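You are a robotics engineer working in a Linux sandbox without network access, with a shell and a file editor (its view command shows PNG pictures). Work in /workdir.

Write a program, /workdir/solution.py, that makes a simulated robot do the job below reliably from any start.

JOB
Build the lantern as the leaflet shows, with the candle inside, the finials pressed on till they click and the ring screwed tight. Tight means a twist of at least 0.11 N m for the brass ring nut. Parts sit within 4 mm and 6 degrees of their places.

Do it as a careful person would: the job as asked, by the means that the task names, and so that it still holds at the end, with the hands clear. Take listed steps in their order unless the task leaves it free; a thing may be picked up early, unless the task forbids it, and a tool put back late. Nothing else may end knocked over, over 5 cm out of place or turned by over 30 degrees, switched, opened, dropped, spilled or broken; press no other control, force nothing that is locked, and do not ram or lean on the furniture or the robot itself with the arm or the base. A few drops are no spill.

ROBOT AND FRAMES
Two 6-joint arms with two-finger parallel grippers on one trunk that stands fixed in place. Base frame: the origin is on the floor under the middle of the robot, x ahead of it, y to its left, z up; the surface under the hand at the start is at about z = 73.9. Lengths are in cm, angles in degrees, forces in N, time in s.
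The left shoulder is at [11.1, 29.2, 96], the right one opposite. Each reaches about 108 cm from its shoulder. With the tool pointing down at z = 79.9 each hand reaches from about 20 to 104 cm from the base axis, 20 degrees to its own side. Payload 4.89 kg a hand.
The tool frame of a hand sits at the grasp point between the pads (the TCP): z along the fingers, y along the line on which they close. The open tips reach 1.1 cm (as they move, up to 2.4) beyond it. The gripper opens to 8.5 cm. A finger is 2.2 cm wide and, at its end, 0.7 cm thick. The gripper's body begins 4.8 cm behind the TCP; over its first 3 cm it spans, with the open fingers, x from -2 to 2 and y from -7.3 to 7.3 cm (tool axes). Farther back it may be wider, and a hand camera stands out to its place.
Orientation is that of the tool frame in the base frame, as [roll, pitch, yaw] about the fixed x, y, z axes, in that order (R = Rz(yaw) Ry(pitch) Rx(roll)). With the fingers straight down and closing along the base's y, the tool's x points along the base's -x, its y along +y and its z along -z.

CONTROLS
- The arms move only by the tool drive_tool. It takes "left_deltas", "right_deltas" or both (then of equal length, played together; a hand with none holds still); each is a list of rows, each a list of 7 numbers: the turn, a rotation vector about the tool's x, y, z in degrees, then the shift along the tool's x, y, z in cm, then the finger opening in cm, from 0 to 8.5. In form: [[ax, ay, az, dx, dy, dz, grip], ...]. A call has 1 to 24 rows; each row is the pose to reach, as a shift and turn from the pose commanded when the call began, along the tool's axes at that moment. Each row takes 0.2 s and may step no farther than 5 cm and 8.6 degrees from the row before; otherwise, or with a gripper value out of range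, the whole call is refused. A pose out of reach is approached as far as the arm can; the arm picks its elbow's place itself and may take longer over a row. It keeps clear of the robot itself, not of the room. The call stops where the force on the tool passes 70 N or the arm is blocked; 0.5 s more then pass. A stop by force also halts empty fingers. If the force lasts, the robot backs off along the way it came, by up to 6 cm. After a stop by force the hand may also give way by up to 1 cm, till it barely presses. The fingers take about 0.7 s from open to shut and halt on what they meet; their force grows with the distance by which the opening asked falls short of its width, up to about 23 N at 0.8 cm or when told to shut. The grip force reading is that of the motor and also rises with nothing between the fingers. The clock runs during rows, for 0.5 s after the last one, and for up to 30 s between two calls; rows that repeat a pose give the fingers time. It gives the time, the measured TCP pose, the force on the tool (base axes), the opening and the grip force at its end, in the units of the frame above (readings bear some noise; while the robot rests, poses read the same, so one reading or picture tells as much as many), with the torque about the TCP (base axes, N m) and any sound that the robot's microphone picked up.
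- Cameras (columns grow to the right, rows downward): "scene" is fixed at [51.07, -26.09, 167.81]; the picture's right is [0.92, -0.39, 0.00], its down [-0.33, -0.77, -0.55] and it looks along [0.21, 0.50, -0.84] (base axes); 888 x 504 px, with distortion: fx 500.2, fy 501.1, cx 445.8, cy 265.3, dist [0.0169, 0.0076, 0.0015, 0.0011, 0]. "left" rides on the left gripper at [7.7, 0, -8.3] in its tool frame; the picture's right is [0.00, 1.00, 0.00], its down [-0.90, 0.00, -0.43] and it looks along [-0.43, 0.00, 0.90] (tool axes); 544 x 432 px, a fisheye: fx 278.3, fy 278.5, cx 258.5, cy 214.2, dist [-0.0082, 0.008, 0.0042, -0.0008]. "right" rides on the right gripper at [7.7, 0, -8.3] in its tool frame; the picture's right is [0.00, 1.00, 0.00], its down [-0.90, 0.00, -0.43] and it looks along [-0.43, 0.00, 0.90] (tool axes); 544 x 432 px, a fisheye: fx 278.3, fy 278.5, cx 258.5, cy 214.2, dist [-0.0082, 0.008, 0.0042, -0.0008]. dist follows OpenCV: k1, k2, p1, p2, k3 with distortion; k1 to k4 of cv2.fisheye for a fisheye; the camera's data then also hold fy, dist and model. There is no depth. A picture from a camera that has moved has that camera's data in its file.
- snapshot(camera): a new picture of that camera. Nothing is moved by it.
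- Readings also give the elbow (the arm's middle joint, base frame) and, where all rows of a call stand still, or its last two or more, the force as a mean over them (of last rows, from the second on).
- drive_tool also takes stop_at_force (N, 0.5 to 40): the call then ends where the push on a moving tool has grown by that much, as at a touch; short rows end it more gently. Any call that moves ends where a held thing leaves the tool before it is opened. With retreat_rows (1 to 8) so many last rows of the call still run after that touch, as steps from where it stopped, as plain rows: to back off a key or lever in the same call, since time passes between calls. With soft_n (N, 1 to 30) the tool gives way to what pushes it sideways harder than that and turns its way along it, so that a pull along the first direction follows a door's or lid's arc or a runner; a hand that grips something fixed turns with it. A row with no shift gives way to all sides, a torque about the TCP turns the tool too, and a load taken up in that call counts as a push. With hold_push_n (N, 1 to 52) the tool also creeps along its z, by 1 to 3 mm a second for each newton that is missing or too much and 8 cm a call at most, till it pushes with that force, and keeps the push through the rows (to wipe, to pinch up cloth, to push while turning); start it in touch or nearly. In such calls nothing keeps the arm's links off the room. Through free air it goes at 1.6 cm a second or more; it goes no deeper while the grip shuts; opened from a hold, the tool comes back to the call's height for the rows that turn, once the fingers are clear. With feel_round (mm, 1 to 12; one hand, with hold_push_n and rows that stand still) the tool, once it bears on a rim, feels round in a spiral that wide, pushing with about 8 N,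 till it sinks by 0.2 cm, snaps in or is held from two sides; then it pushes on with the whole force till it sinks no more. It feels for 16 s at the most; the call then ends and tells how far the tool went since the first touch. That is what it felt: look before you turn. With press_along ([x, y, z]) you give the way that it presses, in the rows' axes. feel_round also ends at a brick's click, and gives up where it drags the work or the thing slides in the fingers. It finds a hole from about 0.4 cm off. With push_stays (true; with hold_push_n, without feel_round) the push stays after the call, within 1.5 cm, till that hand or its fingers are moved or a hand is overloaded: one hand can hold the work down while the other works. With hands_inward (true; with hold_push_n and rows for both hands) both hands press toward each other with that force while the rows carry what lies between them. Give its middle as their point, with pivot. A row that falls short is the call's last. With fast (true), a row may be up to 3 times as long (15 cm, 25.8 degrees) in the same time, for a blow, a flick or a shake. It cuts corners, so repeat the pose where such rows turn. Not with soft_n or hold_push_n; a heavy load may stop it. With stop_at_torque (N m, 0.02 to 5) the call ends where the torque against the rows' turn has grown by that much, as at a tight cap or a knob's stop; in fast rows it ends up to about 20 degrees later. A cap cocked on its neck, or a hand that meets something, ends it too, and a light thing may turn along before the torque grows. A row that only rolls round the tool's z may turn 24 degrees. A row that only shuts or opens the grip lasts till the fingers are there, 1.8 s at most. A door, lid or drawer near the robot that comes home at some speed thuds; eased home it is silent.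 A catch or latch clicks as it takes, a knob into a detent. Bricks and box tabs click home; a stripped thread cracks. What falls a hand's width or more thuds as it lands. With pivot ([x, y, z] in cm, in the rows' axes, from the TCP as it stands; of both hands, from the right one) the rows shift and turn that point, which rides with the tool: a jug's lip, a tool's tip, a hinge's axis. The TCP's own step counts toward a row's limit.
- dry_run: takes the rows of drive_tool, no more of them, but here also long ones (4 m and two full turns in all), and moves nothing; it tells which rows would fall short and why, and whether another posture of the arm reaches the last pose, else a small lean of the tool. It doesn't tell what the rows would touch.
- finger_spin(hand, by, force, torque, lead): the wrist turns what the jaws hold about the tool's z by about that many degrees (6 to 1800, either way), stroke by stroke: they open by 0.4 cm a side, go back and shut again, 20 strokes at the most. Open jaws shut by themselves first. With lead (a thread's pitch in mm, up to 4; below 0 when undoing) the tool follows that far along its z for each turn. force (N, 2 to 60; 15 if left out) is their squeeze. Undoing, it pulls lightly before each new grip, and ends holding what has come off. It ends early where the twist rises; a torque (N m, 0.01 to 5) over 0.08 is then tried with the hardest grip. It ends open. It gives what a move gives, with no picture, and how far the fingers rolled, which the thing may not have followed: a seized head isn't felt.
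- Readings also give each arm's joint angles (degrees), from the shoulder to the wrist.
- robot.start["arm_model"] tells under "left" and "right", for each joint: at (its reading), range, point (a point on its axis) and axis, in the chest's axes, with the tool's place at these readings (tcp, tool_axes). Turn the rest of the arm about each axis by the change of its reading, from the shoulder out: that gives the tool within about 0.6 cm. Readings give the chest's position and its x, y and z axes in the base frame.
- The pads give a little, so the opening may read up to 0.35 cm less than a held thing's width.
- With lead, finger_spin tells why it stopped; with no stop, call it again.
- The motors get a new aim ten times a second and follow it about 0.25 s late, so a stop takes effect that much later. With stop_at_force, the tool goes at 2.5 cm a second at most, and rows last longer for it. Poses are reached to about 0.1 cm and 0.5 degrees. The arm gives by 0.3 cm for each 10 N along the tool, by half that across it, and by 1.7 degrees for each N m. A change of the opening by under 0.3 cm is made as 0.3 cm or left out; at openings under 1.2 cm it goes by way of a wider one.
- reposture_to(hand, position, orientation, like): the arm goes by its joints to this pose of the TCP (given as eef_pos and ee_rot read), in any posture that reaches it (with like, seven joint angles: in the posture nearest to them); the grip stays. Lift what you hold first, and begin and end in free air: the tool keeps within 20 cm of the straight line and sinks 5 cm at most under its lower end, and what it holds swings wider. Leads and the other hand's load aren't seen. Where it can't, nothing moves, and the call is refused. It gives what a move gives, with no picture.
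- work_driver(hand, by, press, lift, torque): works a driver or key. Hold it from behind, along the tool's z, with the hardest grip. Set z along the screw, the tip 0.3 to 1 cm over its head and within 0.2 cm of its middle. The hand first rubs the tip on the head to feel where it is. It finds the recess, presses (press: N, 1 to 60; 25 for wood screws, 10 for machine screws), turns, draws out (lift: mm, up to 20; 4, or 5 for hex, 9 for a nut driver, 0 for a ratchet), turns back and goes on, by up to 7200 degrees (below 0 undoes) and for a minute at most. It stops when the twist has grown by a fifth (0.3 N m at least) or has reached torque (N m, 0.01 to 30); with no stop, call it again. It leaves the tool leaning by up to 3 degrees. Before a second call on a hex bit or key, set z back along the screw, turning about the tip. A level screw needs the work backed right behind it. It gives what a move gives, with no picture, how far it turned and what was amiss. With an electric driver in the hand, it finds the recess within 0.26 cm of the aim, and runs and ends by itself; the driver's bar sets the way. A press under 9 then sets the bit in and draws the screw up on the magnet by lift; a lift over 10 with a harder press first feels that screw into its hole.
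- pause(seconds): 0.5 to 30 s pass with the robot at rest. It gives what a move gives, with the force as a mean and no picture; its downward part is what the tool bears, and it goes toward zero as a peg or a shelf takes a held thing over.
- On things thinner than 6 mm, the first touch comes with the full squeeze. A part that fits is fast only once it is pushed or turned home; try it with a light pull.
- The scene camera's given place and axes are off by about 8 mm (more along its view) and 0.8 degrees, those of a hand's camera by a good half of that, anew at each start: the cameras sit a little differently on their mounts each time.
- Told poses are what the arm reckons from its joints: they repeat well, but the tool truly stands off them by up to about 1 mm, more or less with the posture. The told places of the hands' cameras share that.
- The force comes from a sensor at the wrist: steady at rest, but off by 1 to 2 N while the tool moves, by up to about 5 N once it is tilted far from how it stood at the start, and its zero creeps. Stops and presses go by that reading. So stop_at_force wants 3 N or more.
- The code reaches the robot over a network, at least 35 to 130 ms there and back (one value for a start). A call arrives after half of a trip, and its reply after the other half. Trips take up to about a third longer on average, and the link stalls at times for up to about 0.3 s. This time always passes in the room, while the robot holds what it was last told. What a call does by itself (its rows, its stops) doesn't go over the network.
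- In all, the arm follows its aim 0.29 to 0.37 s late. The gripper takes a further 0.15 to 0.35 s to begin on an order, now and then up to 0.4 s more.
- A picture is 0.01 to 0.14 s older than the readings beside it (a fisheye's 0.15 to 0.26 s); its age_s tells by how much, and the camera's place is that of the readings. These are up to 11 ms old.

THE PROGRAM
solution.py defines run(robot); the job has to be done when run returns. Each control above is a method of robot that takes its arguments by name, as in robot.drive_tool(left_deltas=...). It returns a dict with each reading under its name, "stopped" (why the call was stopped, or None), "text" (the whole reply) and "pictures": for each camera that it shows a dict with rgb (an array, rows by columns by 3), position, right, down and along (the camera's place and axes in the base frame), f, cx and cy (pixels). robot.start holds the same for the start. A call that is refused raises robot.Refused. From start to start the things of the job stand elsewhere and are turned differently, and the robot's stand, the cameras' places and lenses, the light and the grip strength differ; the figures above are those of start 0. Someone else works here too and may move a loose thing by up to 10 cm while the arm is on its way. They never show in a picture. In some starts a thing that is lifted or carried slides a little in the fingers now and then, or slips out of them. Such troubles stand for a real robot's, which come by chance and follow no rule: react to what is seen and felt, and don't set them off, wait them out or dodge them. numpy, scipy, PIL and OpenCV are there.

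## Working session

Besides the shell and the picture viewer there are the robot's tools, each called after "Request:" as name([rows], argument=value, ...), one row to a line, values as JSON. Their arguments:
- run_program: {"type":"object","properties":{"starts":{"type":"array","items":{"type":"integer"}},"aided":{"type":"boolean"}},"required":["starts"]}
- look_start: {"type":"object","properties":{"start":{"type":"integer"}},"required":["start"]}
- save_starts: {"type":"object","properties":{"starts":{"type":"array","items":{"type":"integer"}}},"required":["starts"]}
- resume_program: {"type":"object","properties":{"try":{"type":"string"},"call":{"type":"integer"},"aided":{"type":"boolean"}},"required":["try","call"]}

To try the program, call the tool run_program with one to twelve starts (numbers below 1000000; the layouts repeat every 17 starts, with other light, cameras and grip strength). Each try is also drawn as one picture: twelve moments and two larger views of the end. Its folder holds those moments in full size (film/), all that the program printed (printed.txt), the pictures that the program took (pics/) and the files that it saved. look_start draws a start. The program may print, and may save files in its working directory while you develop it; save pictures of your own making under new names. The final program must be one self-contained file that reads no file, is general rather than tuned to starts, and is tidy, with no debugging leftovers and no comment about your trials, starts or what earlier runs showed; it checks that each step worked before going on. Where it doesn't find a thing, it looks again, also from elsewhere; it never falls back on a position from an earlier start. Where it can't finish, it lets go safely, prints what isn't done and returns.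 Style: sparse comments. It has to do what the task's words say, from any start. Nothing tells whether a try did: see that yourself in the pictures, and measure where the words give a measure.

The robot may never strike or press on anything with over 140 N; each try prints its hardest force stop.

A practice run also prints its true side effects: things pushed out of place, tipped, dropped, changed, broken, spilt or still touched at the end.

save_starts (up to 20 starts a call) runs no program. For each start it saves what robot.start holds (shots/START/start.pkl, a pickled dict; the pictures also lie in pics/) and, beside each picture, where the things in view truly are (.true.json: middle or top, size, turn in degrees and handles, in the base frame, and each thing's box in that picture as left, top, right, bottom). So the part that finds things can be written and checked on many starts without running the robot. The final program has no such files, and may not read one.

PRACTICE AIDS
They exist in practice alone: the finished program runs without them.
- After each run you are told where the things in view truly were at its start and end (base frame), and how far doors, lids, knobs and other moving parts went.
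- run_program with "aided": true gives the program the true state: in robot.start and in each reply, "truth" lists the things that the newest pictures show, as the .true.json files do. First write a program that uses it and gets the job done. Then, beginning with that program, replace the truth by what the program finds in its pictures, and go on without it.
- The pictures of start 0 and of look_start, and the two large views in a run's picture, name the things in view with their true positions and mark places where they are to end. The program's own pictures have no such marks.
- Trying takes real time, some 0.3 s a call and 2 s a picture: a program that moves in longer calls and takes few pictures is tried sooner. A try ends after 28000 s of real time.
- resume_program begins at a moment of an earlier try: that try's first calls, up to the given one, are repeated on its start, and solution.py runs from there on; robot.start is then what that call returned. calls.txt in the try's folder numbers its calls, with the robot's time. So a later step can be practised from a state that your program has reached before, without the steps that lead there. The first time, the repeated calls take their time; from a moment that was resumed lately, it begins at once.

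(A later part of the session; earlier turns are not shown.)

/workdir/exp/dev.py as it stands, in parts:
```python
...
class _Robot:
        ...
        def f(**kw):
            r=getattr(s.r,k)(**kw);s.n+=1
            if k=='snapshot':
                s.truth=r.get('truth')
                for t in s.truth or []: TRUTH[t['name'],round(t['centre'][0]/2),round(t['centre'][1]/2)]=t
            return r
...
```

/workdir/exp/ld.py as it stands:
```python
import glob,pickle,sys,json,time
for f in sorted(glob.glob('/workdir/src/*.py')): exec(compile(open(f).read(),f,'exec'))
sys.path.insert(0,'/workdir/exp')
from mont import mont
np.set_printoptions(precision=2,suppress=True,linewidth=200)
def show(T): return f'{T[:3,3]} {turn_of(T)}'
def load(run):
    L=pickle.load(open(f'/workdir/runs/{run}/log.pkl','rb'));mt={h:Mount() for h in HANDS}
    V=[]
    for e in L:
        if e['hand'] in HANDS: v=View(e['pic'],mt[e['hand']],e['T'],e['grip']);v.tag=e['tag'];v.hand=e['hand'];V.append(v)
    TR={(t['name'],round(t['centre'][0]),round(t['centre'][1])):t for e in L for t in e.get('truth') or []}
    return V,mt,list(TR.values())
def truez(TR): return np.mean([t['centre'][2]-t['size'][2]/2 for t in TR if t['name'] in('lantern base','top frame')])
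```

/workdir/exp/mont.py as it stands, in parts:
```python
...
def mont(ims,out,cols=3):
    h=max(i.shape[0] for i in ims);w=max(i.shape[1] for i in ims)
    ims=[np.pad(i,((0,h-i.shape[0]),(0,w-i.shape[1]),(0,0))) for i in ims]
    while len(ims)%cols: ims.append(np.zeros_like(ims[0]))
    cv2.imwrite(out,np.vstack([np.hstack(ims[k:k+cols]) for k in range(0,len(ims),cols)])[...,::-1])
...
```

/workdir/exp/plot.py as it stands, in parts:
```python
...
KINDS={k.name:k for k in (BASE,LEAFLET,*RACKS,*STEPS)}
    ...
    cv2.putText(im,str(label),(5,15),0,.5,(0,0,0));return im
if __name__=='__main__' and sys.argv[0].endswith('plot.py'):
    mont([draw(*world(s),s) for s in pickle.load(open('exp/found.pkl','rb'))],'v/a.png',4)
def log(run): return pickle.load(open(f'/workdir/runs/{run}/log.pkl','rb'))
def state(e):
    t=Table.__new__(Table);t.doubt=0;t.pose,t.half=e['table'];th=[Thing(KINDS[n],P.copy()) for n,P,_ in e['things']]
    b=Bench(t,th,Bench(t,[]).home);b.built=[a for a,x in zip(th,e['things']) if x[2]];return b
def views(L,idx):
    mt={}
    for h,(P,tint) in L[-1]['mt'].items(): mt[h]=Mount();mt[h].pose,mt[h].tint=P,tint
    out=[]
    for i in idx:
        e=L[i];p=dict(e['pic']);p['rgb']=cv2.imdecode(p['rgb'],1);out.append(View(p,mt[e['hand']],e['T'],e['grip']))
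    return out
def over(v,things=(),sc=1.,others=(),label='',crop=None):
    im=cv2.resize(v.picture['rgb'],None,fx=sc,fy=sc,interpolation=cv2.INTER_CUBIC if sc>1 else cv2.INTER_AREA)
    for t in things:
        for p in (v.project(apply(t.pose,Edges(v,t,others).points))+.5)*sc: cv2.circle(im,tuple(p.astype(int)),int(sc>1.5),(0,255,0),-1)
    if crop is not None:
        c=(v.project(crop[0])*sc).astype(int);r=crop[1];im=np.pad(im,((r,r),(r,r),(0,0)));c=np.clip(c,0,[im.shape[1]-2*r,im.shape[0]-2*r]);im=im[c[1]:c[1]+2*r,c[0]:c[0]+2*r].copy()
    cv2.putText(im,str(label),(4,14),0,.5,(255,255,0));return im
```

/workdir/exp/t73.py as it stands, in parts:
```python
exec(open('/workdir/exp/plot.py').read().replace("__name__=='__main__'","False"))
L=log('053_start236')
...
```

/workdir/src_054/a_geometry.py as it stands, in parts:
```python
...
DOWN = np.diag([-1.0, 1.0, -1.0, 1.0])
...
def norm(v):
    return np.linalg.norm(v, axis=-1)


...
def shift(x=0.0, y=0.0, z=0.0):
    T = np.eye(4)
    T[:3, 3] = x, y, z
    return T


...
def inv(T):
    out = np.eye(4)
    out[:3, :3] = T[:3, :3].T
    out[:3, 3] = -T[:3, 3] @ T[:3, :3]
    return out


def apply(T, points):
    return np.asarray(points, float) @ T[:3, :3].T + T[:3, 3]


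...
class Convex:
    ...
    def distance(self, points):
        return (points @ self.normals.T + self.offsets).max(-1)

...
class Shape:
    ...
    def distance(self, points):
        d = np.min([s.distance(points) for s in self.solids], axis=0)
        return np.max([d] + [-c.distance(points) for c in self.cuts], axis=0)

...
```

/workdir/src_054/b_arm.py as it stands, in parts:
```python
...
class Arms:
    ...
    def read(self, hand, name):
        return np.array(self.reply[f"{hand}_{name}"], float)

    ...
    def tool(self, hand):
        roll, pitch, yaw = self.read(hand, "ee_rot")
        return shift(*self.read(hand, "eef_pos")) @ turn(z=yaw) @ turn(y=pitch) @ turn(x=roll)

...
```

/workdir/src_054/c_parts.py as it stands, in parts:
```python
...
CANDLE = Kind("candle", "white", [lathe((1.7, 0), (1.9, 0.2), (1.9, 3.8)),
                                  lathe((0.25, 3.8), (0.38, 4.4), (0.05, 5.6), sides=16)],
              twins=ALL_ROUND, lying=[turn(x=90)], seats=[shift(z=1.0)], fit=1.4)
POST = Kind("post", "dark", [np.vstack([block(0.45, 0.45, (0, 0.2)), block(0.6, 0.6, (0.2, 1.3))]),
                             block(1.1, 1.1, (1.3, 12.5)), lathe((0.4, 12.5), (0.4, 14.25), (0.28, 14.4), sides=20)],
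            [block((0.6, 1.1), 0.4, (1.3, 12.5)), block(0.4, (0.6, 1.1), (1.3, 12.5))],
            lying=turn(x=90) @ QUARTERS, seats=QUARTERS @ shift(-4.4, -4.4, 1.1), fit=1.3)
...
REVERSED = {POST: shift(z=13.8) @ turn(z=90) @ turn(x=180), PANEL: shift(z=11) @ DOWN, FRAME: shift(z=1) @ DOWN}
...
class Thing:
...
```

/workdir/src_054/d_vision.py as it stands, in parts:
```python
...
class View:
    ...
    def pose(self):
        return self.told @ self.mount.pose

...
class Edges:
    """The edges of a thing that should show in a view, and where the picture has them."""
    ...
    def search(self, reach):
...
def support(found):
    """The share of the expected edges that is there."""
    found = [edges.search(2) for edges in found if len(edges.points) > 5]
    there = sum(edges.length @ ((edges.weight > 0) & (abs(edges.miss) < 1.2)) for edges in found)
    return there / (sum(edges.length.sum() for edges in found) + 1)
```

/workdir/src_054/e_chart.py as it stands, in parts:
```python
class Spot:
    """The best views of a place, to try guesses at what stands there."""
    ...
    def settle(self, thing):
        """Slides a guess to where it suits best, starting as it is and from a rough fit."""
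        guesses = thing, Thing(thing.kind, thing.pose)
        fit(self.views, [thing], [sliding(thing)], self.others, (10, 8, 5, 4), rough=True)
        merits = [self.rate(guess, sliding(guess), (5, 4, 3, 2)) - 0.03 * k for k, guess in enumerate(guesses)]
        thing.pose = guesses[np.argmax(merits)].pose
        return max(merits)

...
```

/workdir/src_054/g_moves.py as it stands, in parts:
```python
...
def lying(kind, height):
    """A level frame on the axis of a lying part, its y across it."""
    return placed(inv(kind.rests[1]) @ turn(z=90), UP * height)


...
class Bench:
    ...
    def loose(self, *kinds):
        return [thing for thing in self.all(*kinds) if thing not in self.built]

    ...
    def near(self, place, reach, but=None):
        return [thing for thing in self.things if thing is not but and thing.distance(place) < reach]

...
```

```bash
cd /workdir && cat > exp/t74.py <<'E'
exec(open('/workdir/exp/plot.py').read().replace("__name__=='__main__'","False"))
ims=[]
for run,idx,kind in(('054_start237',(46,47,48),POST),('054_start238',(34,35,36),CANDLE)):
    L=log(run)
    for i in idx:
        b=state(L[i]);v=views(L,[i])[0]
        if L[i]['load']:
            k,g=list(L[i]['load'].values())[0];p=b.things[k];p.pose=v.tool@inv(g)
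        else: p=min(b.loose(kind),key=lambda t:norm(t.centre-v.tool[:3,3]))
        ims.append(over(v,[p],1.,label=i))
mont(ims,'v/a.png',3)
E
python exp/t74.py; cat src/e_chart.py
```

```text
class Spot:
    """The best views of a place, to try guesses at what stands there."""

    def __init__(self, views, place, others):
        def worth(view):
            hidden = any(other.hides(view.eye, place[None])[0] for other in others)
            return norm(view.eye - place) + angle(view.eye - place, UP) / 2 + 100 * hidden

        self.views = sorted((view for view in views if view.shows(view.project(place + block(1.5, 1.5, 0))).any()),
                            key=worth)[:6]
        self.others, self.free = list(others), [view.open_area & ~view.silhouette(others) for view in self.views]

    def shows_gone(self, thing):
        """Whether the table shows where the thing should be."""
        drawn = [cv2.erode(view.silhouette([thing]), None) & view.open_area for view in self.views]
        bare = sum((mask & view.bare).sum() for mask, view in zip(drawn, self.views))
        return bare > 0.15 * sum(map(np.sum, drawn)) + 10

    def rate(self, thing, play, reaches=(6, 4, 3, 2, 2)):
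        """Fits a guess and tells how well its edges and its silhouette suit."""
        edges, = fit(self.views, [thing], [play], self.others, reaches)
        return 0 if self.shows_gone(thing) else 0.7 * edges + 0.3 * self.judge(thing)

    def settle(self, thing):
        """Slides a guess to where it suits best, starting as it is and from a rough fit."""
        guesses = thing, Thing(thing.kind, thing.pose)
        fit(self.views, [thing], [sliding(thing)], self.others, (10, 8, 5, 4), rough=True)
        merits = [self.rate(guess, sliding(guess), (5, 4, 3, 2)) - 0.03 * k for k, guess in enumerate(guesses)]
        thing.pose = guesses[np.argmax(merits)].pose
        return max(merits)

    def identify(self, chart, window, kinds):
        """The likeliest thing that rests in a window of the chart, and how well it suits."""
        found = [(0, None)]
        for kind in kinds:
            for rest in range(len(kind.rests)):
                if guesses := chart.guesses(kind, rest, window)[:6]:
                    thing = max(guesses, key=self.judge)
                    fit(self.views, [thing], [sliding(thing)], self.others, (5, 3), rough=True)
                    found.append((self.judge(thing) - 0.05 * thing.upset, thing))
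        return max(found, key=lambda pair: pair[0])

    def judge(self, thing):
        """How well its silhouette covers what is not table there, less for a wrong hue."""
        both, either, hues = 0.6, 1, [[HUES[thing.kind.colour]]]
        for view, free in zip(self.views, self.free):
            drawn, rim = view.silhouette([thing]), 2 * int(view.picture["f"] / norm(view.eye - thing.centre)) + 1
            seen = cv2.dilate(drawn, np.ones((rim, rim), np.uint8)) & free & ~view.bare
            both += cv2.countNonZero(seen & drawn)
            either += cv2.countNonZero(seen | drawn & free) + 1
            colours = view.balanced[cv2.erode(seen & drawn, np.ones((2, 2), np.uint8)) > 0] + 0.002
            hues.append(np.log(colours[:, :2] / colours[:, 1:]))
        hue = np.median(np.vstack(hues), axis=0)
        return both / either - 0.4 * max(norm(hue - HUES[thing.kind.colour]) - 0.2, 0) + self.bore_sign(thing)

    def bore_sign(self, thing):
        """How much darker than its rim a finial's bore is, where it should show."""
        probes, total, weights = apply(thing.pose, lathe((0.15, 0), (0.75, 0), sides=8)), 0, 0.5
        for view in self.views if thing.kind is FINIAL else ():
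            pixels = view.project(probes)
            bore, rim = np.median(np.log(sample(view.balanced, pixels)[:, 0] + 0.003).reshape(2, -1), axis=1)
            facing = np.clip((angle(view.eye - thing.centre, thing.pose[:3, 2]) - 110) / 20, 0, 1)
            weight = view.shows(pixels).all() * facing
            total, weights = total + weight * np.clip(rim - bore - 0.4, -0.4, 0.6), weights + weight
        return total / weights


class Chart:
    """The table from above: where no view sees the blue top."""
    CELL = 0.25

    def __init__(self, views, table, known=()):
        self.table, (x, y) = table, table.half
        cells = np.dstack(np.mgrid[-x:x:self.CELL, -y:y:self.CELL])
        self.points = apply(table.pose, np.pad(cells, ((0, 0), (0, 0), (0, 1))))
        seen = covered = np.zeros(cells.shape[:2])
        for view in views:
            pixels = view.project(self.points + 0.7 * UP)
            free = view.open_area & ~cv2.dilate(view.silhouette(known), np.ones((7, 7), np.uint8))
            steep = np.clip((60 - angle(view.eye - self.points, UP)) / 15, 0, 1)
            weight = sample(free, pixels, cv2.INTER_NEAREST) * steep
            seen, covered = seen + weight, covered + weight * ~view.on_table(pixels)
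        self.covered = ((covered / (seen + 0.02)) ** 3 * (table.inset(self.points) > 0.6)).astype(np.float32)
        self.unseen = seen < 0.5
        for thing in known:
            self.explain(thing)

    @staticmethod
    @functools.cache
    def stencils(kind, rest):
        shape, pose = kind.shape, kind.rests[rest]
        half = int((shape.radius + 1.5) / Chart.CELL)
        cells = np.dstack([*np.mgrid[-half:half + 1, -half:half + 1] * Chart.CELL, np.zeros((2 * half + 1,) * 2)])
        yaws = np.arange(0, 360 if rest else 360 / len(kind.twins), 3.0 if shape.radius > 6 else 15.0)
        out = []
        for T in turns(2, yaws) @ shift(*-apply(pose, shape.centre)[:2]) @ pose:
            mask = paint(cells.shape[:2], Thing(kind, T), lambda points: points[:, 1::-1] / Chart.CELL + half)
            band = abs(ndimage.distance_transform_edt(1 - mask) - 2.5) < 2
            if kind is LEAFLET:
                mask, band = (part * (apply(inv(T), cells)[..., 0] < 6) for part in (mask, band))
            if kind is not LEAFLET or T[0, 0] > 0.7:
                out.append((T, (mask / mask.sum() - band / band.sum()).astype(np.float32)))
        return out

    def guesses(self, kind, rest=0, window=np.s_[:, :]):
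        """For each turn the place where such a thing fits best, the best of them first."""
        found = []
        for T, stencil in self.stencils(kind, rest):
            merit = cv2.filter2D(self.covered[window], -1, stencil, borderType=cv2.BORDER_CONSTANT)
            at = np.unravel_index(merit.argmax(), merit.shape)
            found.append((merit[at], Thing(kind, placed(self.table.pose, self.points[window][at]) @ T)))
        return [thing for merit, thing in sorted(found, key=lambda pair: -pair[0]) if merit > 0.3]

    def explain(self, thing):
        if thing.kind is LEAFLET:
            x, y, _ = np.moveaxis(apply(inv(thing.pose), self.points), -1, 0)
            under = (x > -0.7) & (abs(y) < 21.7 + 0.05 * x)
        else:
            T = shift(*self.table.half) @ inv(self.table.pose)
            mask = paint(self.covered.shape, thing, lambda points: apply(T, points)[:, 1::-1] / self.CELL)
            under = ndimage.binary_dilation(mask, iterations=2)
        self.covered[under] = self.unseen[under] = 0

    def patches(self):
        """Windows round what is still unexplained, with their middles, the largest first."""
        labels, count = ndimage.label(ndimage.gaussian_filter(self.covered, 2) > 0.3)
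        sizes = ndimage.sum(self.covered, labels, range(1, count + 1)) * self.CELL ** 2
        windows = [tuple(slice(max(s.start - 10, 0), s.stop + 10) for s in box) for box in ndimage.find_objects(labels)]
        return [(windows[k], self.points[labels == k + 1].mean(0)) for k in np.argsort(-sizes) if sizes[k] > 1.2]

    def blind_spots(self):
        labels = ndimage.label(ndimage.binary_opening(self.unseen, iterations=3))[0]
        return [self.points[labels == k + 1].mean(0) for k in np.argsort(-np.bincount(labels.ravel())[1:])]


class Traces:
    """What the views show of a missing thing, however it may lie."""
    CELL = 0.3

    def __init__(self, views, table, known, kind):
        self.views, self.table, self.known, self.kind = views, table, known, kind
        self.signs, self.depths = [], []
        dark = kind.colour == "dark"
        alike = np.uint8([(thing.kind.colour == "dark") == dark or thing.kind is LEAFLET for thing in known])
        corners = block(*table.half - 1, 0)[[0, 2, 6, 4, 0]]
        rim = np.vstack([np.linspace(a, b, 40) for a, b in itertools.pairwise(corners)])
        for view in views:
            beyond = cv2.fillPoly(np.ones_like(view.bare), [view.project(apply(table.pose, rim)).astype(np.int32)], 0)
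            front, depth = view.foremost(known)
            expected = cv2.dilate(np.where(front < 0, beyond, alike[front]), np.ones((5, 5)))
            sign = np.where(view.coloured(kind.colour), 1.0 - expected, -1.0 - view.bare) * view.open_area
            self.signs.append(cv2.GaussianBlur(sign.astype(np.float32), (0, 0), 1))
            self.depths.append(depth)

    def readings(self, points):
        """For each view, how much it speaks for the thing being at these points, and whether it shows them."""
        for view, sign, depth in zip(self.views, self.signs, self.depths):
            pixels = view.project(points)
            in_front = norm(points - view.eye) < sample(depth, pixels, cv2.INTER_NEAREST)
            yield sample(sign, pixels), view.shows(pixels) & in_front

    def at(self, points):
        return sum((sign * seen for sign, seen in self.readings(points)), 0 * points[..., 0])

    def places(self):
        points = self.table.grid(1.0)[:, None, :3, 3] + np.arange(0.6, 18)[:, None] * UP
        weight = self.at(points)
        for _ in range(2):
            if weight.max() > 1.5:
                strong = points[weight > 0.7 * weight.max()][:2000]
                close = norm(strong[:, None] - strong) < self.kind.shape.radius
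                place = strong[close[close.sum(1).argmax()]].mean(0)
                yield place
                weight[norm(points - place) < self.kind.shape.radius + 2] = 0

    def guesses(self, place):
        """Unlike poses about a place that cover the most traces, found by climbing from many random ones."""
        shape, chance = self.kind.shape, np.random.default_rng(0)
        ticks = np.arange(-1.5 * shape.radius - 2, 1.5 * shape.radius + 2, self.CELL)
        cells = place + np.stack(np.meshgrid(ticks, ticks, ticks, indexing="ij"), axis=-1)
        field, above = np.full(cells.shape[:3], -6.0), cells[..., 2] > self.table.height - 0.1
        field[above] = self.at(cells[above])
        for other in self.known:
            test = (field > -2) & (norm(cells - other.centre) < other.kind.shape.radius)
            field[test] -= 6 * (other.distance(cells[test]) < -0.1)
        body = np.vstack([shape.inner[:80], chance.permutation(shape.edge_samples[0])[:40]]) - shape.centre
        count = 1500
        axes = Rotation.random(count, chance).as_matrix()
        middle = place + chance.normal(0, shape.radius / 4, (count, 3))
        for size in shape.radius / 5 * 0.62 ** np.arange(6):
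            smooth, merit = ndimage.gaussian_filter(field, size / self.CELL / 3), np.full(count, -np.inf)
            for _ in range(40):
                turned = Rotation.from_rotvec(chance.normal(0, size / shape.radius, (count, 3))).as_matrix() @ axes
                moved = middle + chance.normal(0, size / 2, (count, 3))
                points = body @ turned.transpose(0, 2, 1) + moved[:, None]
                index = ((points - cells[0, 0, 0]) / self.CELL).round().astype(int)
                value = smooth.take(np.ravel_multi_index(index.T, smooth.shape, mode="clip")).mean(0)
                better = value > merit
                axes[better], middle[better], merit[better] = turned[better], moved[better], value[better]
            count = count * 2 // 3
            axes, middle = (values[np.argsort(-merit)[:count]] for values in (axes, middle))
        poses = np.tile(np.eye(4), (count, 1, 1))
        poses[:, :3, :3], poses[:, :3, 3] = axes, middle - axes @ shape.centre
        while len(poses):
            yield Thing(self.kind, poses[0])
            distance, swing = gap(poses[:, None], poses[0] @ self.kind.twins)
            poses = poses[((distance > 1) | (swing > 20)).all(1)]

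    def rate(self, thing, spot):
        """Fits a guess and tells how well its edges and colour suit, less where it floats or sinks into something."""
        edges, = fit(spot.views, [thing], [Play([thing], [1, 1, 1, 15, 15, 15])], spot.others, (6, 4, 3, 2, 2))
        gaps = [min(other.distance(thing.ridges).min(), thing.distance(other.ridges).min()) for other in spot.others]
        room = min(gaps + [thing.ridges[:, 2].min() - self.table.height])
        inside = apply(thing.pose, self.kind.shape.inner)
        signs = np.hstack([sign[seen] for sign, seen in self.readings(inside)] + [-1] * 10)
        return 0.8 * edges + np.minimum(signs, 0.2).mean() - max(abs(room) - 0.1, 0) / 3

    def best(self, place):
        """The likeliest pose about a place, bettered by jolting it, and how well it suits."""
        spot = Spot(self.views, place, [other for other in self.known if other.distance(place) < 20])
        found = [(self.rate(thing, spot), thing) for thing in itertools.islice(self.guesses(place), 10)]
        chance, middle = np.random.default_rng(0), shift(*self.kind.shape.centre)
        for count in range(45):
            found.sort(key=lambda pair: -pair[0])
            if found[0][0] < count / 100 - 0.1:
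                break
            jolt = shift(*chance.normal(0, 0.5, 3)) @ turn(*chance.normal(0, 30 / self.kind.shape.radius, 3))
            spin = turn(z=chance.normal(0, 15) * (self.kind is POST))
            pose = found[count % 3][1].pose @ middle @ jolt @ spin @ inv(middle)
            thing = Thing(self.kind, pose @ REVERSED[self.kind] if count % 4 == 0 and self.kind in REVERSED else pose)
            found.append((self.rate(thing, spot), thing))
        return max(found, key=lambda pair: pair[0])


def groove_votes(views, post, others):
    """For each quarter turn of a post, how many views show its faces grooved or plain as they would be."""
    probes = np.array([(1.1, y, z) for z in np.arange(3, 11.6, 0.5) for y in (-0.72, -0.2, 0.2, 0.72)])
    faces = np.zeros(4)
    for view, (k, face) in itertools.product(views, enumerate(post.pose @ QUARTERS)):
        points = apply(face, probes)
        pixels = view.project(points)
        seen = np.all([view.shows(pixels)] + [~thing.hides(view.eye, points) for thing in others], axis=0)
        light = np.log(sample(view.balanced, pixels)[:, 0] + 0.003).reshape(-1, 4)[seen.reshape(-1, 4).all(1)]
        if len(light) > 2 and angle(view.eye - post.centre, face[:3, 0]) < 82 and norm(pixels[-1] - pixels[-4]) > 8:
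            contrast = abs(np.median(light[:, 1:3] - light[:, ::3].mean(1)[:, None], axis=0)).max()
            faces[k] += np.clip((contrast - 0.38) / 0.2, -1, 1)
    return faces + np.roll(faces, -1)
```

View /workdir/v/a.png

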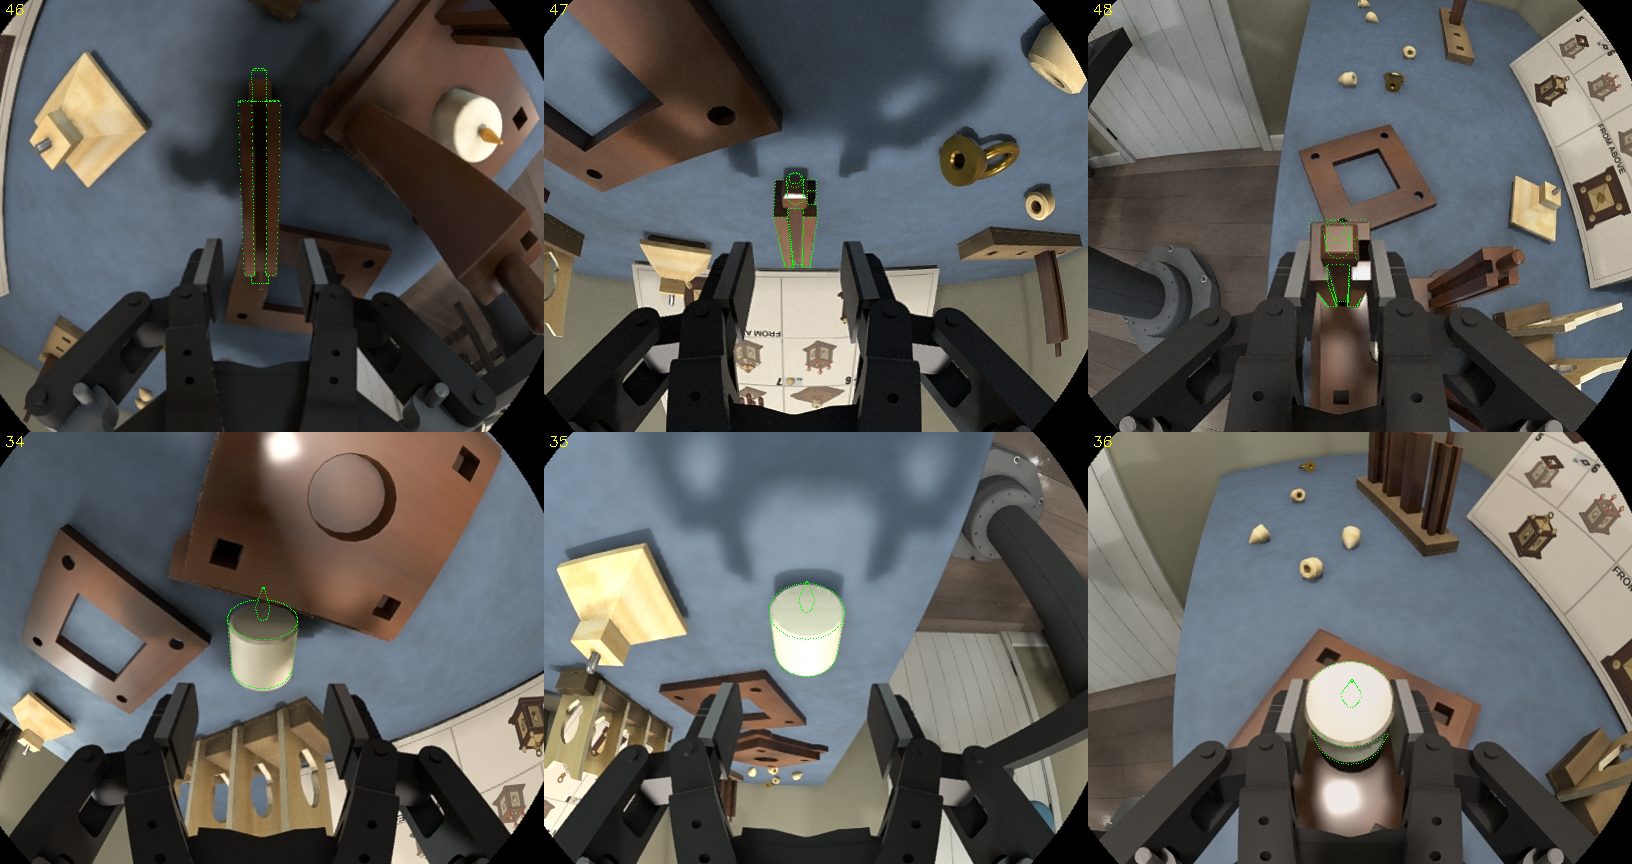

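```bash
cd /workdir && sed -n '/^class View/,/^class Table/p' src/d_vision.py; sed -n '/^class Edges/,$p' src/d_vision.py
```

```text
class View:
    def __init__(self, picture, mount, tool=None, opening=WIDE_OPEN):
        self.picture, self.mount, self.tool, self.opening = picture, mount, tool, opening
        u, _, vt = np.linalg.svd(np.c_[picture["right"], picture["down"], picture["along"]])
        self.told = shift(*picture["position"])
        self.told[:3, :3] = u @ vt
        light = cv2.GaussianBlur((picture["rgb"] / np.float32(255)) ** 2.2, (0, 0), 0.6)
        red, blue = light[..., 0], light[..., 2]
        bluish = (blue > 1.13 * red) & (blue > 0.05)
        if mount.tint is None and bluish.mean() > 0.03:
            mount.tint = np.median(light[bluish] / blue[bluish, None], axis=0)
        self.balanced = light / (np.float32([0.6, 0.75, 1]) if mount.tint is None else mount.tint)
        bare = (abs(np.log((self.balanced[..., 0] + 0.003) / (blue + 0.002))) < 0.4) & (blue > 0.005)
        self.bare = ndimage.binary_dilation(ndimage.binary_opening(bare)).astype(np.uint8)

    @property
    def pose(self):
        return self.told @ self.mount.pose

    @property
    def eye(self):
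        return self.pose[:3, 3]

    def project(self, points):
        picture, local = self.picture, apply(inv(self.pose), points)
        k, flat, depth = picture.get("dist", np.zeros(5)), local[..., :2], local[..., 2:]
        if picture.get("model") == "fisheye":
            t = np.arctan2(norm(flat)[..., None], depth)
            s = np.minimum(t * t, 3.0)
            flat = unit(flat) * t * (1 + s * (k[0] + s * (k[1] + s * (k[2] + s * k[3]))))
        else:
            flat = flat / np.maximum(depth, 0.1)
            s = np.minimum(norm(flat)[..., None] ** 2, 3.0)
            skew = np.array([k[3], k[2]])
            flat = flat * (1 + s * (k[0] + s * (k[1] + s * k[4])) + 2 * (flat @ skew)[..., None]) + s * skew
        return flat * [picture["f"], picture.get("fy", picture["f"])] + [picture["cx"], picture["cy"]]

    def open_area(self):
        """Pixels that show neither the picture's rim nor the robot."""
        area = np.zeros(self.bare.shape, np.uint8)
        area[5:-5, 5:-5] = 1
        if self.tool is not None:
            rows, columns = np.indices(area.shape)
            area[np.hypot(columns - self.picture["cx"], rows - self.picture["cy"]) > 1.1 * self.picture["f"]] = 0
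            for solid in fingers(*[round(self.opening, 1)] * 2).solids:
                self.mark(area, apply(self.tool, solid.corners), 0)
        return area

    def mark(self, area, corners, value):
        hull = cv2.convexHull(self.project((corners[:, None] + corners) / 2).reshape(-1, 2).astype(np.int32))
        cv2.fillConvexPoly(area, hull, value)
        cv2.polylines(area, [hull], True, value, 8)

    def shows(self, pixels):
        return sample(self.open_area, pixels, cv2.INTER_NEAREST) > 0

    def on_table(self, pixels):
        return sample(self.bare, pixels, cv2.INTER_NEAREST) > 0

    def coloured(self, colour):
        """Pixels that may show a thing of this colour."""
        light = cv2.GaussianBlur(self.balanced, (0, 0), 1) + 0.002
        red, yellow = np.log(light[..., 0] / light[..., 1]), np.log(light[..., 1] / light[..., 2])
        if colour == "dark":
            return np.uint8(red > np.maximum(yellow + 0.04, 0.4))
        return np.uint8((yellow > np.maximum(red, 0.62 * HUES[colour][1])) | (self.picture["rgb"][..., 0] > 245))

    def foremost(self, things):
        """For each pixel of a hand's camera, the number of the thing that it should show, and how far off that is."""
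        picture, (high, wide) = self.picture, self.bare.shape
        lens = np.array([[picture["f"], 0, picture["cx"]], [0, picture["fy"], picture["cy"]], [0, 0, 1]])
        pixels = np.dstack(np.meshgrid(np.arange(0.5, wide, 2), np.arange(0.5, high, 2)))
        flat = cv2.fisheye.undistortPoints(pixels.reshape(-1, 1, 2), lens, np.array(picture["dist"], float))[:, 0]
        ends = apply(self.pose, 150 * unit(np.c_[flat, np.ones(len(flat))]))
        depths = 150 * np.float32([thing.entry(self.eye, ends).reshape(pixels.shape[:2]) for thing in things])
        numbers = np.where(depths.min(0) < 150, depths.argmin(0), -1)
        return [image.repeat(2, 0).repeat(2, 1) for image in (numbers, depths.min(0))]

    def silhouette(self, things):
        mask = np.zeros_like(self.bare)
        for thing in things:
            if not thing.hides(self.eye, apply(self.pose, [-200 * UP]))[0]:
                mask |= paint(mask.shape, thing, self.project, self.eye)
        return mask


def paint(size, thing, project, eye=None):
    """The silhouette of a thing as seen from the eye, or from far above."""
    shape, eye = thing.kind.shape, apply(inv(thing.pose), thing.centre + 1000 * UP if eye is None else eye)
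    mask, through = np.zeros(size, np.uint8), shape.cuts if thing.kind in (FRAME, PANEL) else []
    for piece in shape.solids + through:
        rim = project(apply(thing.pose, piece.contour(eye)))
        cv2.fillPoly(mask, [(rim * 16).astype(np.int32)], int(piece not in through), shift=4)
    return mask


def sample(image, pixels, how=cv2.INTER_LINEAR):
    flat = pixels.reshape(-1, 2).astype(np.float32)
    rows = np.pad(flat, ((0, 256 - len(flat) % 256), (0, 0))).reshape(-1, 256, 2)
    values = cv2.remap(image, rows, None, how, borderMode=cv2.BORDER_REPLICATE).reshape(-1, *image.shape[2:])
    return values[:len(flat)].reshape(pixels.shape[:-1] + image.shape[2:])


class Table:
class Edges:
    """The edges of a thing that should show in a view, and where the picture has them."""

    def __init__(self, view, thing, others=(), silhouette=None):
        self.view, self.thing, self.silhouette = view, thing, silhouette
        points, steps = thing.kind.shape.outline(apply(inv(thing.pose), view.eye))
        world = apply(thing.pose, points)
        use = np.flatnonzero(view.shows(view.project(world)))
        for other in others:
            if other is not thing:
                use = use[~other.hides(view.eye, world[use])]
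        self.points, self.steps = points[use], steps[use]

    def search(self, reach):
        view, pose = self.view, self.thing.pose
        self.world = apply(pose, self.points)
        self.pixels = view.project(self.world)
        along = (view.project(apply(pose, self.points + self.steps / 100)) - self.pixels) * 100
        self.across, self.length = unit(along)[:, ::-1] * [1, -1], np.minimum(norm(along) / 3, 1)
        offsets = np.arange(-reach - 1, reach + 1.1, 0.5)
        probes = self.pixels[:, None] + self.across[:, None] * offsets[:, None]
        profile = np.maximum(sample(view.balanced, probes, cv2.INTER_CUBIC), 0)
        change = profile[:, 2:] - profile[:, :-2]
        slope = norm(change * [0.6, 0.8, 1]) * 116 / (profile.mean((1, 2))[:, None] + 0.003) ** 0.545
        if self.silhouette is not None:
            outer = sample(self.silhouette, self.pixels + 3 * self.across, cv2.INTER_NEAREST) == 0
            bare = ndimage.gaussian_filter1d(view.on_table(probes) * 100.0, 2)
            slope = (bare[:, 2:] - bare[:, :-2]) * outer[:, None]
        elif self.thing.kind in ROUND:
            # Shading and shadows mislead on round things; their hue against the table does not.
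            glare = np.maximum(profile @ [0.25, 0, -0.25], 0).max(1)[:, None, None]
            hue = ndimage.gaussian_filter1d(np.log(profile + glare + 0.003) @ [-0.5, -0.5, 1], 1)
            backed = view.on_table(self.pixels + self.across * (reach + 2))
            slope[backed] = 190 * (hue[:, 2:] - hue[:, :-2])[backed] - 6
        middle = slope[:, 1:-1]
        peaks = (middle >= slope[:, 2:]) & (middle > slope[:, :-2]) & (middle > 6)
        merit = np.sqrt(peaks * abs(middle)) * np.exp(-(offsets[2:-2] / reach) ** 2)
        best = merit.argmax(1)
        before, peak, after = (slope[np.arange(len(best)), best + k] for k in range(3))
        bend = np.minimum(before - 2 * peak + after, -1e-6)
        self.miss = offsets[best + 2] + np.clip(0.25 * (before - after) / bend, -1, 1)
        self.weight = self.length * peaks.any(1) * np.minimum(peak / 25, 1) ** 2
        return self

    def keep_moving(self, ways):
        """Keeps the edges that tell of a shift along one of these ways."""
        telling = abs(self.search(2).rates(np.eye(4))[:, :3] @ ways.T).max(1) > 2
        self.points, self.steps = self.points[telling], self.steps[telling]

    def rates(self, frame):
        """Pixels across the edges for each cm and degree that the thing moves in a frame."""
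        probes = self.view.project(self.world[:, None] + np.eye(3) / 1000) - self.pixels[:, None]
        slope = (probes * self.across[:, None]).sum(-1) * 1000
        return np.c_[slope @ frame[:3, :3], np.radians(np.cross(self.world - frame[:3, 3], slope)) @ frame[:3, :3]]


class Play:
    """Things, or a camera's mount, that may shift and turn together in a frame, by about these cm and degrees."""

    def __init__(self, movers, spread, frame=None):
        self.movers, self.spread, self.total = movers, np.array(spread) + 1e-4, np.zeros(6)
        self.frame = shift(*movers[0].centre) if frame is None else frame

    def rates(self, edges):
        if edges.view.mount in self.movers:
            return -edges.rates(edges.view.pose)
        return edges.rates(self.frame) if edges.thing in self.movers else np.zeros((len(edges.points), 6))

    def move(self, step):
        self.total += step
        for mover in self.movers:
            mover.pose = self.frame @ shift(*step[:3]) @ turn(*step[3:]) @ inv(self.frame) @ mover.pose


def sliding(*things):
    return Play(things, [1, 1, 0, 0, 0, 0 if things[0].kind.twins is ALL_ROUND and things[0].pose[2, 2] > 0.99 else 20])


def fit(views, things, plays, others=(), reaches=(5, 3, 2, 2), rough=False):
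    """Moves what has play till the things' edges lie on those in the pictures; gives how well each thing's do.

    A rough fit goes by the outlines against the table alone."""
    prior = np.hstack([play.spread for play in plays]) ** -2.0
    for count, reach in enumerate(reaches):
        if count % 2 == 0:
            masks = [view.silhouette({*things, *others}) if rough else None for view in views]
            found = [Edges(view, thing, others, mask) for view, mask in zip(views, masks) for thing in things]
        found = [edges.search(reach) for edges in found if len(edges.points) > 5]
        if not found:
            break
        rates = np.vstack([np.hstack([play.rates(edges) for play in plays]) for edges in found])
        miss, weight = np.hstack([e.miss for e in found]), np.hstack([e.weight for e in found])
        total, step = np.hstack([play.total for play in plays]), np.zeros(len(prior))
        for scale in reach * np.array([0.6, 0.45, 0.35, 0.3, 0.25, 0.25]):
            trusted = rates.T * (weight / (1 + ((miss - rates @ step) / scale) ** 2) ** 2)
            step = np.linalg.solve(trusted @ rates + np.diag(prior), trusted @ miss - prior * total)
        for play, part in zip(plays, step.reshape(-1, 6)):
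            play.move(part)
    return [support([edges for edges in found if edges.thing is thing]) for thing in things]


def support(found):
    """The share of the expected edges that is there."""
    found = [edges.search(2) for edges in found if len(edges.points) > 5]
    there = sum(edges.length @ ((edges.weight > 0) & (abs(edges.miss) < 1.2)) for edges in found)
    return there / (sum(edges.length.sum() for edges in found) + 1)
```

```bash
cd /workdir && cat > exp/t75.py <<'E'
exec(open('/workdir/exp/plot.py').read().replace("__name__=='__main__'","False"))
import glob,os
from multiprocessing import Pool
def job(f):
    run=f.split('/')[1];out=[]
    try: L=log(run)
    except Exception: return []
    for i,e in enumerate(L):
        if e.get('tag')!='pick' or 'things' not in e: continue
        n,P,_=min(e['things'],key=lambda t:norm(apply(t[1],KINDS[t[0]].shape.centre)-apply(e['T'],[0,0,6.])))
        if n in('post','candle') and abs(P[2,2])<.8:
            j=i
            while L[j-1]['tag']=='look': j-=1
            k=[t[1] is P for t in e['things']].index(True)
            out.append((run,n,i,j,k,[*L[j:i+1],dict(mt=L[-1]['mt'])]))
    return out
with Pool(8) as p: R=sum(p.map(job,sorted(glob.glob('runs/0[2-9]*/log.pkl'))),[])
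pickle.dump(R,open('exp/lying.pkl','wb'))
print(len(R),[(r[0],r[1][0],r[2],r[2]-r[3]) for r in R])
E
nproc; python exp/t75.py
```

```text
2
138 [('035_start19', 'p', 50, 19), ('035_start19', 'p', 51, 0), ('035_start20', 'p', 47, 0), ('035_start23', 'p', 53, 0), ('035_start23', 'p', 54, 0), ('036_start18', 'c', 26, 9), ('036_start23', 'p', 52, 14), ('040_start117', 'p', 48, 17), ('040_start117', 'p', 49, 0), ('040_start127', 'p', 41, 12), ('040_start127', 'p', 56, 14), ('040_start127', 'p', 57, 0), ('041_start44', 'p', 71, 7), ('041_start44', 'p', 85, 13), ('041_start44', 'p', 86, 0), ('041_start46', 'p', 48, 17), ('041_start47', 'c', 27, 9), ('041_start47', 'c', 28, 0), ('041_start47', 'p', 54, 13), ('041_start48', 'p', 50, 17), ('044_start200', 'p', 48, 17), ('044_start200', 'p', 49, 0), ('046_start214', 'p', 36, 14), ('049_start224', 'p', 83, 18), ('049_start224', 'p', 84, 0), ('049_start224', 'p', 98, 13), ('049_start224', 'p', 116, 17), ('049_start224', 'p', 117, 0), ('049_start225', 'p', 39, 14), ('049_start225', 'p', 40, 0), ('050_start224', 'p', 92, 0), ('051_start222', 'p', 76, 39), ('051_start222', 'p', 181, 27), ('051_start222', 'p', 281, 99), ('052_start222', 'p', 68, 15), ('052_start222', 'p', 81, 12), ('052_start222', 'p', 95, 13), ('052_start222', 'p', 96, 0), ('052_start222', 'p', 97, 0), ('052_start222', 'p', 98, 0), ('052_start222', 'p', 99, 0), ('052_start222', 'p', 100, 0), ('052_start222', 'p', 101, 0), ('052_start222', 'p', 102, 0), ('052_start222', 'p', 103, 0), ('052_start222', 'p', 104, 0), ('052_start222', 'p', 105, 0), ('052_start222', 'p', 106, 0), ('052_start222', 'p', 107, 0), ('052_start222', 'p', 108, 0), ('052_start222', 'p', 109, 0), ('052_start222', 'p', 110, 0), ('052_start222', 'p', 111, 0), ('052_start222', 'p', 112, 0), ('052_start222',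 'p', 113, 0), ('052_start222', 'p', 114, 0), ('052_start222', 'p', 115, 0), ('052_start222', 'p', 116, 0), ('052_start222', 'p', 117, 0), ('052_start222', 'p', 118, 0), ('052_start222', 'p', 119, 0), ('052_start222', 'p', 120, 0), ('052_start222', 'p', 121, 0), ('052_start222', 'p', 122, 0), ('052_start222', 'p', 123, 0), ('052_start222', 'p', 124, 0), ('052_start222', 'p', 125, 0), ('052_start222', 'p', 126, 0), ('052_start222', 'p', 127, 0), ('052_start222', 'p', 128, 0), ('052_start222', 'p', 129, 0), ('052_start222', 'p', 130, 0), ('052_start222', 'p', 131, 0), ('052_start222', 'p', 132, 0), ('052_start222', 'p', 133, 0), ('052_start222', 'p', 134, 0), ('052_start222', 'p', 135, 0), ('052_start222', 'p', 136, 0), ('052_start222', 'p', 137, 0), ('052_start222', 'p', 138, 0), ('052_start222', 'p', 139, 0), ('052_start222', 'p', 140, 0), ('052_start222', 'p', 141, 0), ('052_start222', 'p', 142, 0), ('052_start222', 'p', 143, 0), ('052_start222', 'p', 144, 0), ('052_start222', 'p', 145, 0), ('052_start222', 'p', 146, 0), ('052_start222', 'p', 147, 0), ('052_start222', 'p', 148, 0), ('052_start222', 'p', 149, 0), ('052_start222', 'p', 167, 17), ('052_start222', 'p', 168, 0), ('052_start222', 'p', 169, 0), ('052_start222', 'p', 170, 0), ('052_start222', 'p', 171, 0), ('052_start222', 'p', 172, 0), ('052_start222', 'p', 173, 0), ('052_start222', 'p', 174, 0), ('052_start222', 'p', 175, 0), ('052_start222', 'p', 176, 0), ('052_start222', 'p', 177, 0), ('052_start222', 'p', 178, 0), ('052_start222', 'p', 179, 0), ('052_start222', 'p', 180, 0), ('052_start222', 'p', 216, 35), ('052_start222', 'p', 217, 0), ('052_start222', 'p', 218, 0), ('052_start222', 'p', 219, 0), ('052_start222', 'p', 220, 0), ('052_start222', 'p', 221, 0), ('052_start222', 'p', 255, 33), ('052_start222',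 'p', 256, 0), ('052_start222', 'p', 257, 0), ('052_start222', 'p', 258, 0), ('052_start222', 'p', 259, 0), ('052_start222', 'p', 260, 0), ('052_start222', 'p', 261, 0), ('052_start222', 'p', 262, 0), ('052_start222', 'p', 263, 0), ('052_start222', 'p', 264, 0), ('053_start230', 'p', 65, 20), ('053_start230', 'p', 66, 0), ('053_start236', 'p', 155, 92), ('053_start236', 'p', 173, 17), ('053_start236', 'p', 200, 11), ('053_start236', 'p', 213, 11), ('054_start237', 'p', 46, 13), ('054_start237', 'p', 47, 0), ('054_start238', 'c', 34, 9), ('054_start238', 'c', 35, 0), ('054_start238', 'c', 67, 9), ('054_start238', 'p', 88, 17), ('054_start240', 'p', 48, 17), ('054_start241', 'p', 46, 13), ('054_start242', 'p', 54, 17), ('054_start243', 'p', 44, 17), ('054_start243', 'p', 45, 0)]
```

```bash
cd /workdir && cat > exp/t76.py <<'E'
exec(open('/workdir/exp/plot.py').read().replace("__name__=='__main__'","False"))
R=pickle.load(open('exp/lying.pkl','rb'))
R=[r for r in R if not(r[0]=='052_start222' and r[2]>100 and r[2]==r[3])]
REVERSED[CANDLE]=shift(z=3.8)@DOWN
def ends(views,part,others):
    out=[]
    for pose in(part.pose,part.pose@REVERSED[part.kind]):
        t=Thing(part.kind,pose);twin=Thing(part.kind,REVERSED[part.kind])
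        found=[Edges(v,t,others) for v in views]
        a=b=0
        for e in found:
            keep=abs(twin.distance(e.points))>0.1
            e.points,e.steps=e.points[keep],e.steps[keep]
            if keep.sum():
                e.search(2);a+=e.weight@(abs(e.miss)<1.2);b+=e.length.sum()
        out.append((support(found),a/(b+1),b))
    return np.array(out)
ims=[]
for run,n,i,j,k,L in R:
    e=L[-2];b=state(e);part=b.things[k];V=views(L,range(len(L)-1))
    others=b.near(part.centre,15,part)
    multi=''
    if len(V)>1:
        sp=Spot(V[:-1],part.centre,others);multi=np.round(ends(sp.views,part,others)[:,:2].T.ravel(),2)
    sp=Spot(V[-1:],part.centre,others);m=sp.settle(part)
    r=ends(V[-1:],part,others)
    print(run[:3]+run[9:],n[0],i,round(m,2),np.round(r.T.ravel(),2),multi)
E
python exp/t76.py
```

```text
03519 p 50 0.91 [ 0.92  0.12  0.72  0.04 47.44 41.21] [0.79 0.28 0.44 0.14]
03519 p 51 0.83 [ 0.81  0.04  0.31  0.01 42.02 41.91] 
03520 p 47 0.92 [ 0.86  0.17  0.39  0.07 35.48 49.91] 
03523 p 53 0.82 [ 0.74  0.03  0.22  0.01 45.27 37.52] 
03523 p 54 0.89 [ 0.84  0.23  0.61  0.11 40.86 52.65] 
03618 c 26 0.84 [ 0.69  0.96  0.52  0.96 85.23 26.19] [0.84 0.54 0.75 0.49]
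03623 p 52 0.85 [ 0.8   0.27  0.45  0.17 32.67 53.82] [0.77 0.22 0.56 0.11]
040117 p 48 0.78 [ 0.63  0.02  0.14  0.   43.53 35.79] [0.86 0.25 0.64 0.16]
040117 p 49 0.75 [ 0.54  0.16  0.26  0.06 32.45 53.45] 
040127 p 41 0.85 [ 0.68  0.27  0.48  0.12 48.64 39.67] [0.78 0.33 0.53 0.18]
040127 p 56 0.86 [ 0.9   0.08  0.77  0.01 44.8  42.62] [0.8  0.23 0.46 0.08]
040127 p 57 0.83 [ 0.76  0.24  0.25  0.1  36.31 46.04] 
04144 p 71 0.81 [ 0.68  0.    0.36  0.   20.89 19.89] [0.56 0.17 0.24 0.09]
04144 p 85 0.85 [ 0.59  0.06  0.12  0.01 38.46 28.37] [0.83 0.14 0.39 0.07]
04144 p 86 0.77 [ 0.68  0.14  0.26  0.05 37.89 57.74] 
04146 p 48 0.81 [ 0.73  0.07  0.24  0.05 42.52 41.99] [0.86 0.24 0.43 0.11]
04147 c 27 0.78 [ 0.93  0.64  0.93  0.47 34.58 62.87] [0.72 0.68 0.67 0.63]
04147 c 28 0.76 [ 0.64  0.94  0.61  0.85 87.64 27.21] 
04147 p 54 0.66 [ 0.5   0.18  0.15  0.06 36.28 56.3 ] [0.75 0.14 0.47 0.06]
04148 p 50 0.92 [ 0.84  0.25  0.58  0.14 35.73 48.89] [0.9  0.3  0.8  0.18]
044200 p 48 0.74 [ 0.14  0.02  0.1   0.01 46.53 44.33] [0.83 0.24 0.5  0.1 ]
044200 p 49 0.9 [ 0.77  0.03  0.29  0.01 42.72 42.2 ] 
046214 p 36 0.86 [ 0.74  0.06  0.37  0.01 41.16 40.2 ] [0.9  0.31 0.56 0.14]
049224 p 83 0.76 [ 0.7   0.23  0.45  0.1  43.02 47.85] [0.76 0.3  0.38 0.11]
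049224 p 84 0.78 [ 0.56  0.33  0.21  0.13 38.85 58.54] 
049224 p 98 0.7 [ 0.65  0.26  0.29  0.14 38.74 58.41] [0.72 0.22 0.51 0.12]
049224 p 116 0.77 [ 0.6   0.26  0.26  0.09 38.42 58.16] [0.77 0.24 0.56 0.14]
049224 p 117 0.57 [ 0.41  0.2   0.28  0.09 39.64 58.99] 
049225 p 39 0.81 [ 0.63  0.04  0.32  0.01 45.99 40.82] [0.84 0.24 0.57 0.15]
049225 p 40 0.88 [ 0.81  0.09  0.5   0.04 42.77 33.58] 
050224 p 92 0.85 [ 0.79  0.2   0.45  0.1  40.15 60.25] 
051222 p 76 0.0 [ 0.19  0.18  0.09  0.06 44.23 36.78] [0.38 0.31 0.12 0.11]
051222 p 181 0.44 [0. 0. 0. 0. 0. 1.] [0.87 0.26 0.62 0.07]
051222 p 281 0.52 [0. 0. 0. 0. 0. 5.] [0.73 0.28 0.41 0.16]
052222 p 68 0.87 [ 0.7   0.06  0.45  0.   44.33 39.94] [0.71 0.29 0.42 0.19]
052222 p 81 0.79 [ 0.55  0.22  0.41  0.13 44.45 40.34] [0.79 0.32 0.52 0.11]
052222 p 95 0.89 [ 0.8   0.02  0.39  0.   43.02 47.34] [0.9  0.28 0.67 0.14]
052222 p 96 0.9 [ 0.85  0.    0.26  0.   43.04 47.44] 
052222 p 97 0.81 [ 0.66  0.01  0.21  0.   43.15 47.57] 
052222 p 98 0.86 [ 0.8   0.08  0.52  0.01 43.02 47.38] 
052222 p 99 0.88 [ 0.94  0.06  0.85  0.   42.99 47.34] 
052222 p 100 0.85 [ 0.82  0.08  0.53  0.01 43.11 47.53] 
052222 p 167 0.86 [ 0.89  0.22  0.59  0.07 37.96 45.71] [0.89 0.31 0.69 0.13]
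052222 p 216 0.77 [ 0.65  0.05  0.5   0.01 42.01 45.65] [0.86 0.27 0.62 0.14]
052222 p 255 0.76 [ 0.6   0.    0.41  0.   41.8  45.3 ] [0.9  0.34 0.75 0.17]
053230 p 65 0.84 [ 0.64  0.09  0.24  0.01 23.75 22.56] [0.89 0.25 0.47 0.13]
053230 p 66 0.95 [ 0.91  0.31  0.58  0.23 28.46 43.85] 
053236 p 155 0.84 [ 0.81  0.15  0.49  0.09 48.45 38.67] [0.7  0.19 0.3  0.05]
053236 p 173 0.72 [ 0.52  0.02  0.19  0.   40.63 39.58] [0.73 0.13 0.3  0.04]
053236 p 200 0.91 [ 0.74  0.26  0.4   0.12 32.18 44.37] [0.88 0.15 0.53 0.07]
053236 p 213 0.86 [ 0.77  0.02  0.38  0.   41.73 38.81] [0.85 0.18 0.53 0.1 ]
054237 p 46 0.7 [ 0.    0.57  0.    0.15 40.15 40.51] [0.21 0.76 0.1  0.36]
054237 p 47 0.81 [ 0.14  0.79  0.04  0.51 40.64 60.81] 
054238 c 34 0.82 [ 0.68  0.15  0.53  0.15 72.38 25.35] [0.58 0.92 0.5  0.85]
054238 c 35 0.73 [ 0.46  0.45  0.42  0.41 89.01 27.42] 
054238 c 67 0.86 [ 0.75  0.61  0.7   0.54 81.97 25.74] [0.87 0.56 0.76 0.5 ]
054238 p 88 0.76 [ 0.76  0.2   0.48  0.13 31.38 43.58] [0.8  0.29 0.44 0.1 ]
054240 p 48 0.79 [ 0.44  0.12  0.21  0.04 33.95 52.53] [0.78 0.19 0.57 0.09]
054241 p 46 0.91 [ 0.87  0.21  0.68  0.1  31.54 44.12] [0.86 0.25 0.66 0.15]
054242 p 54 0.86 [ 0.76  0.14  0.32  0.07 36.53 46.38] [0.92 0.23 0.77 0.15]
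054243 p 44 0.84 [ 0.8   0.21  0.19  0.03 43.45 35.01] [0.84 0.24 0.56 0.12]
054243 p 45 0.93 [ 0.93  0.05  0.51  0.02 40.12 40.53] 
```

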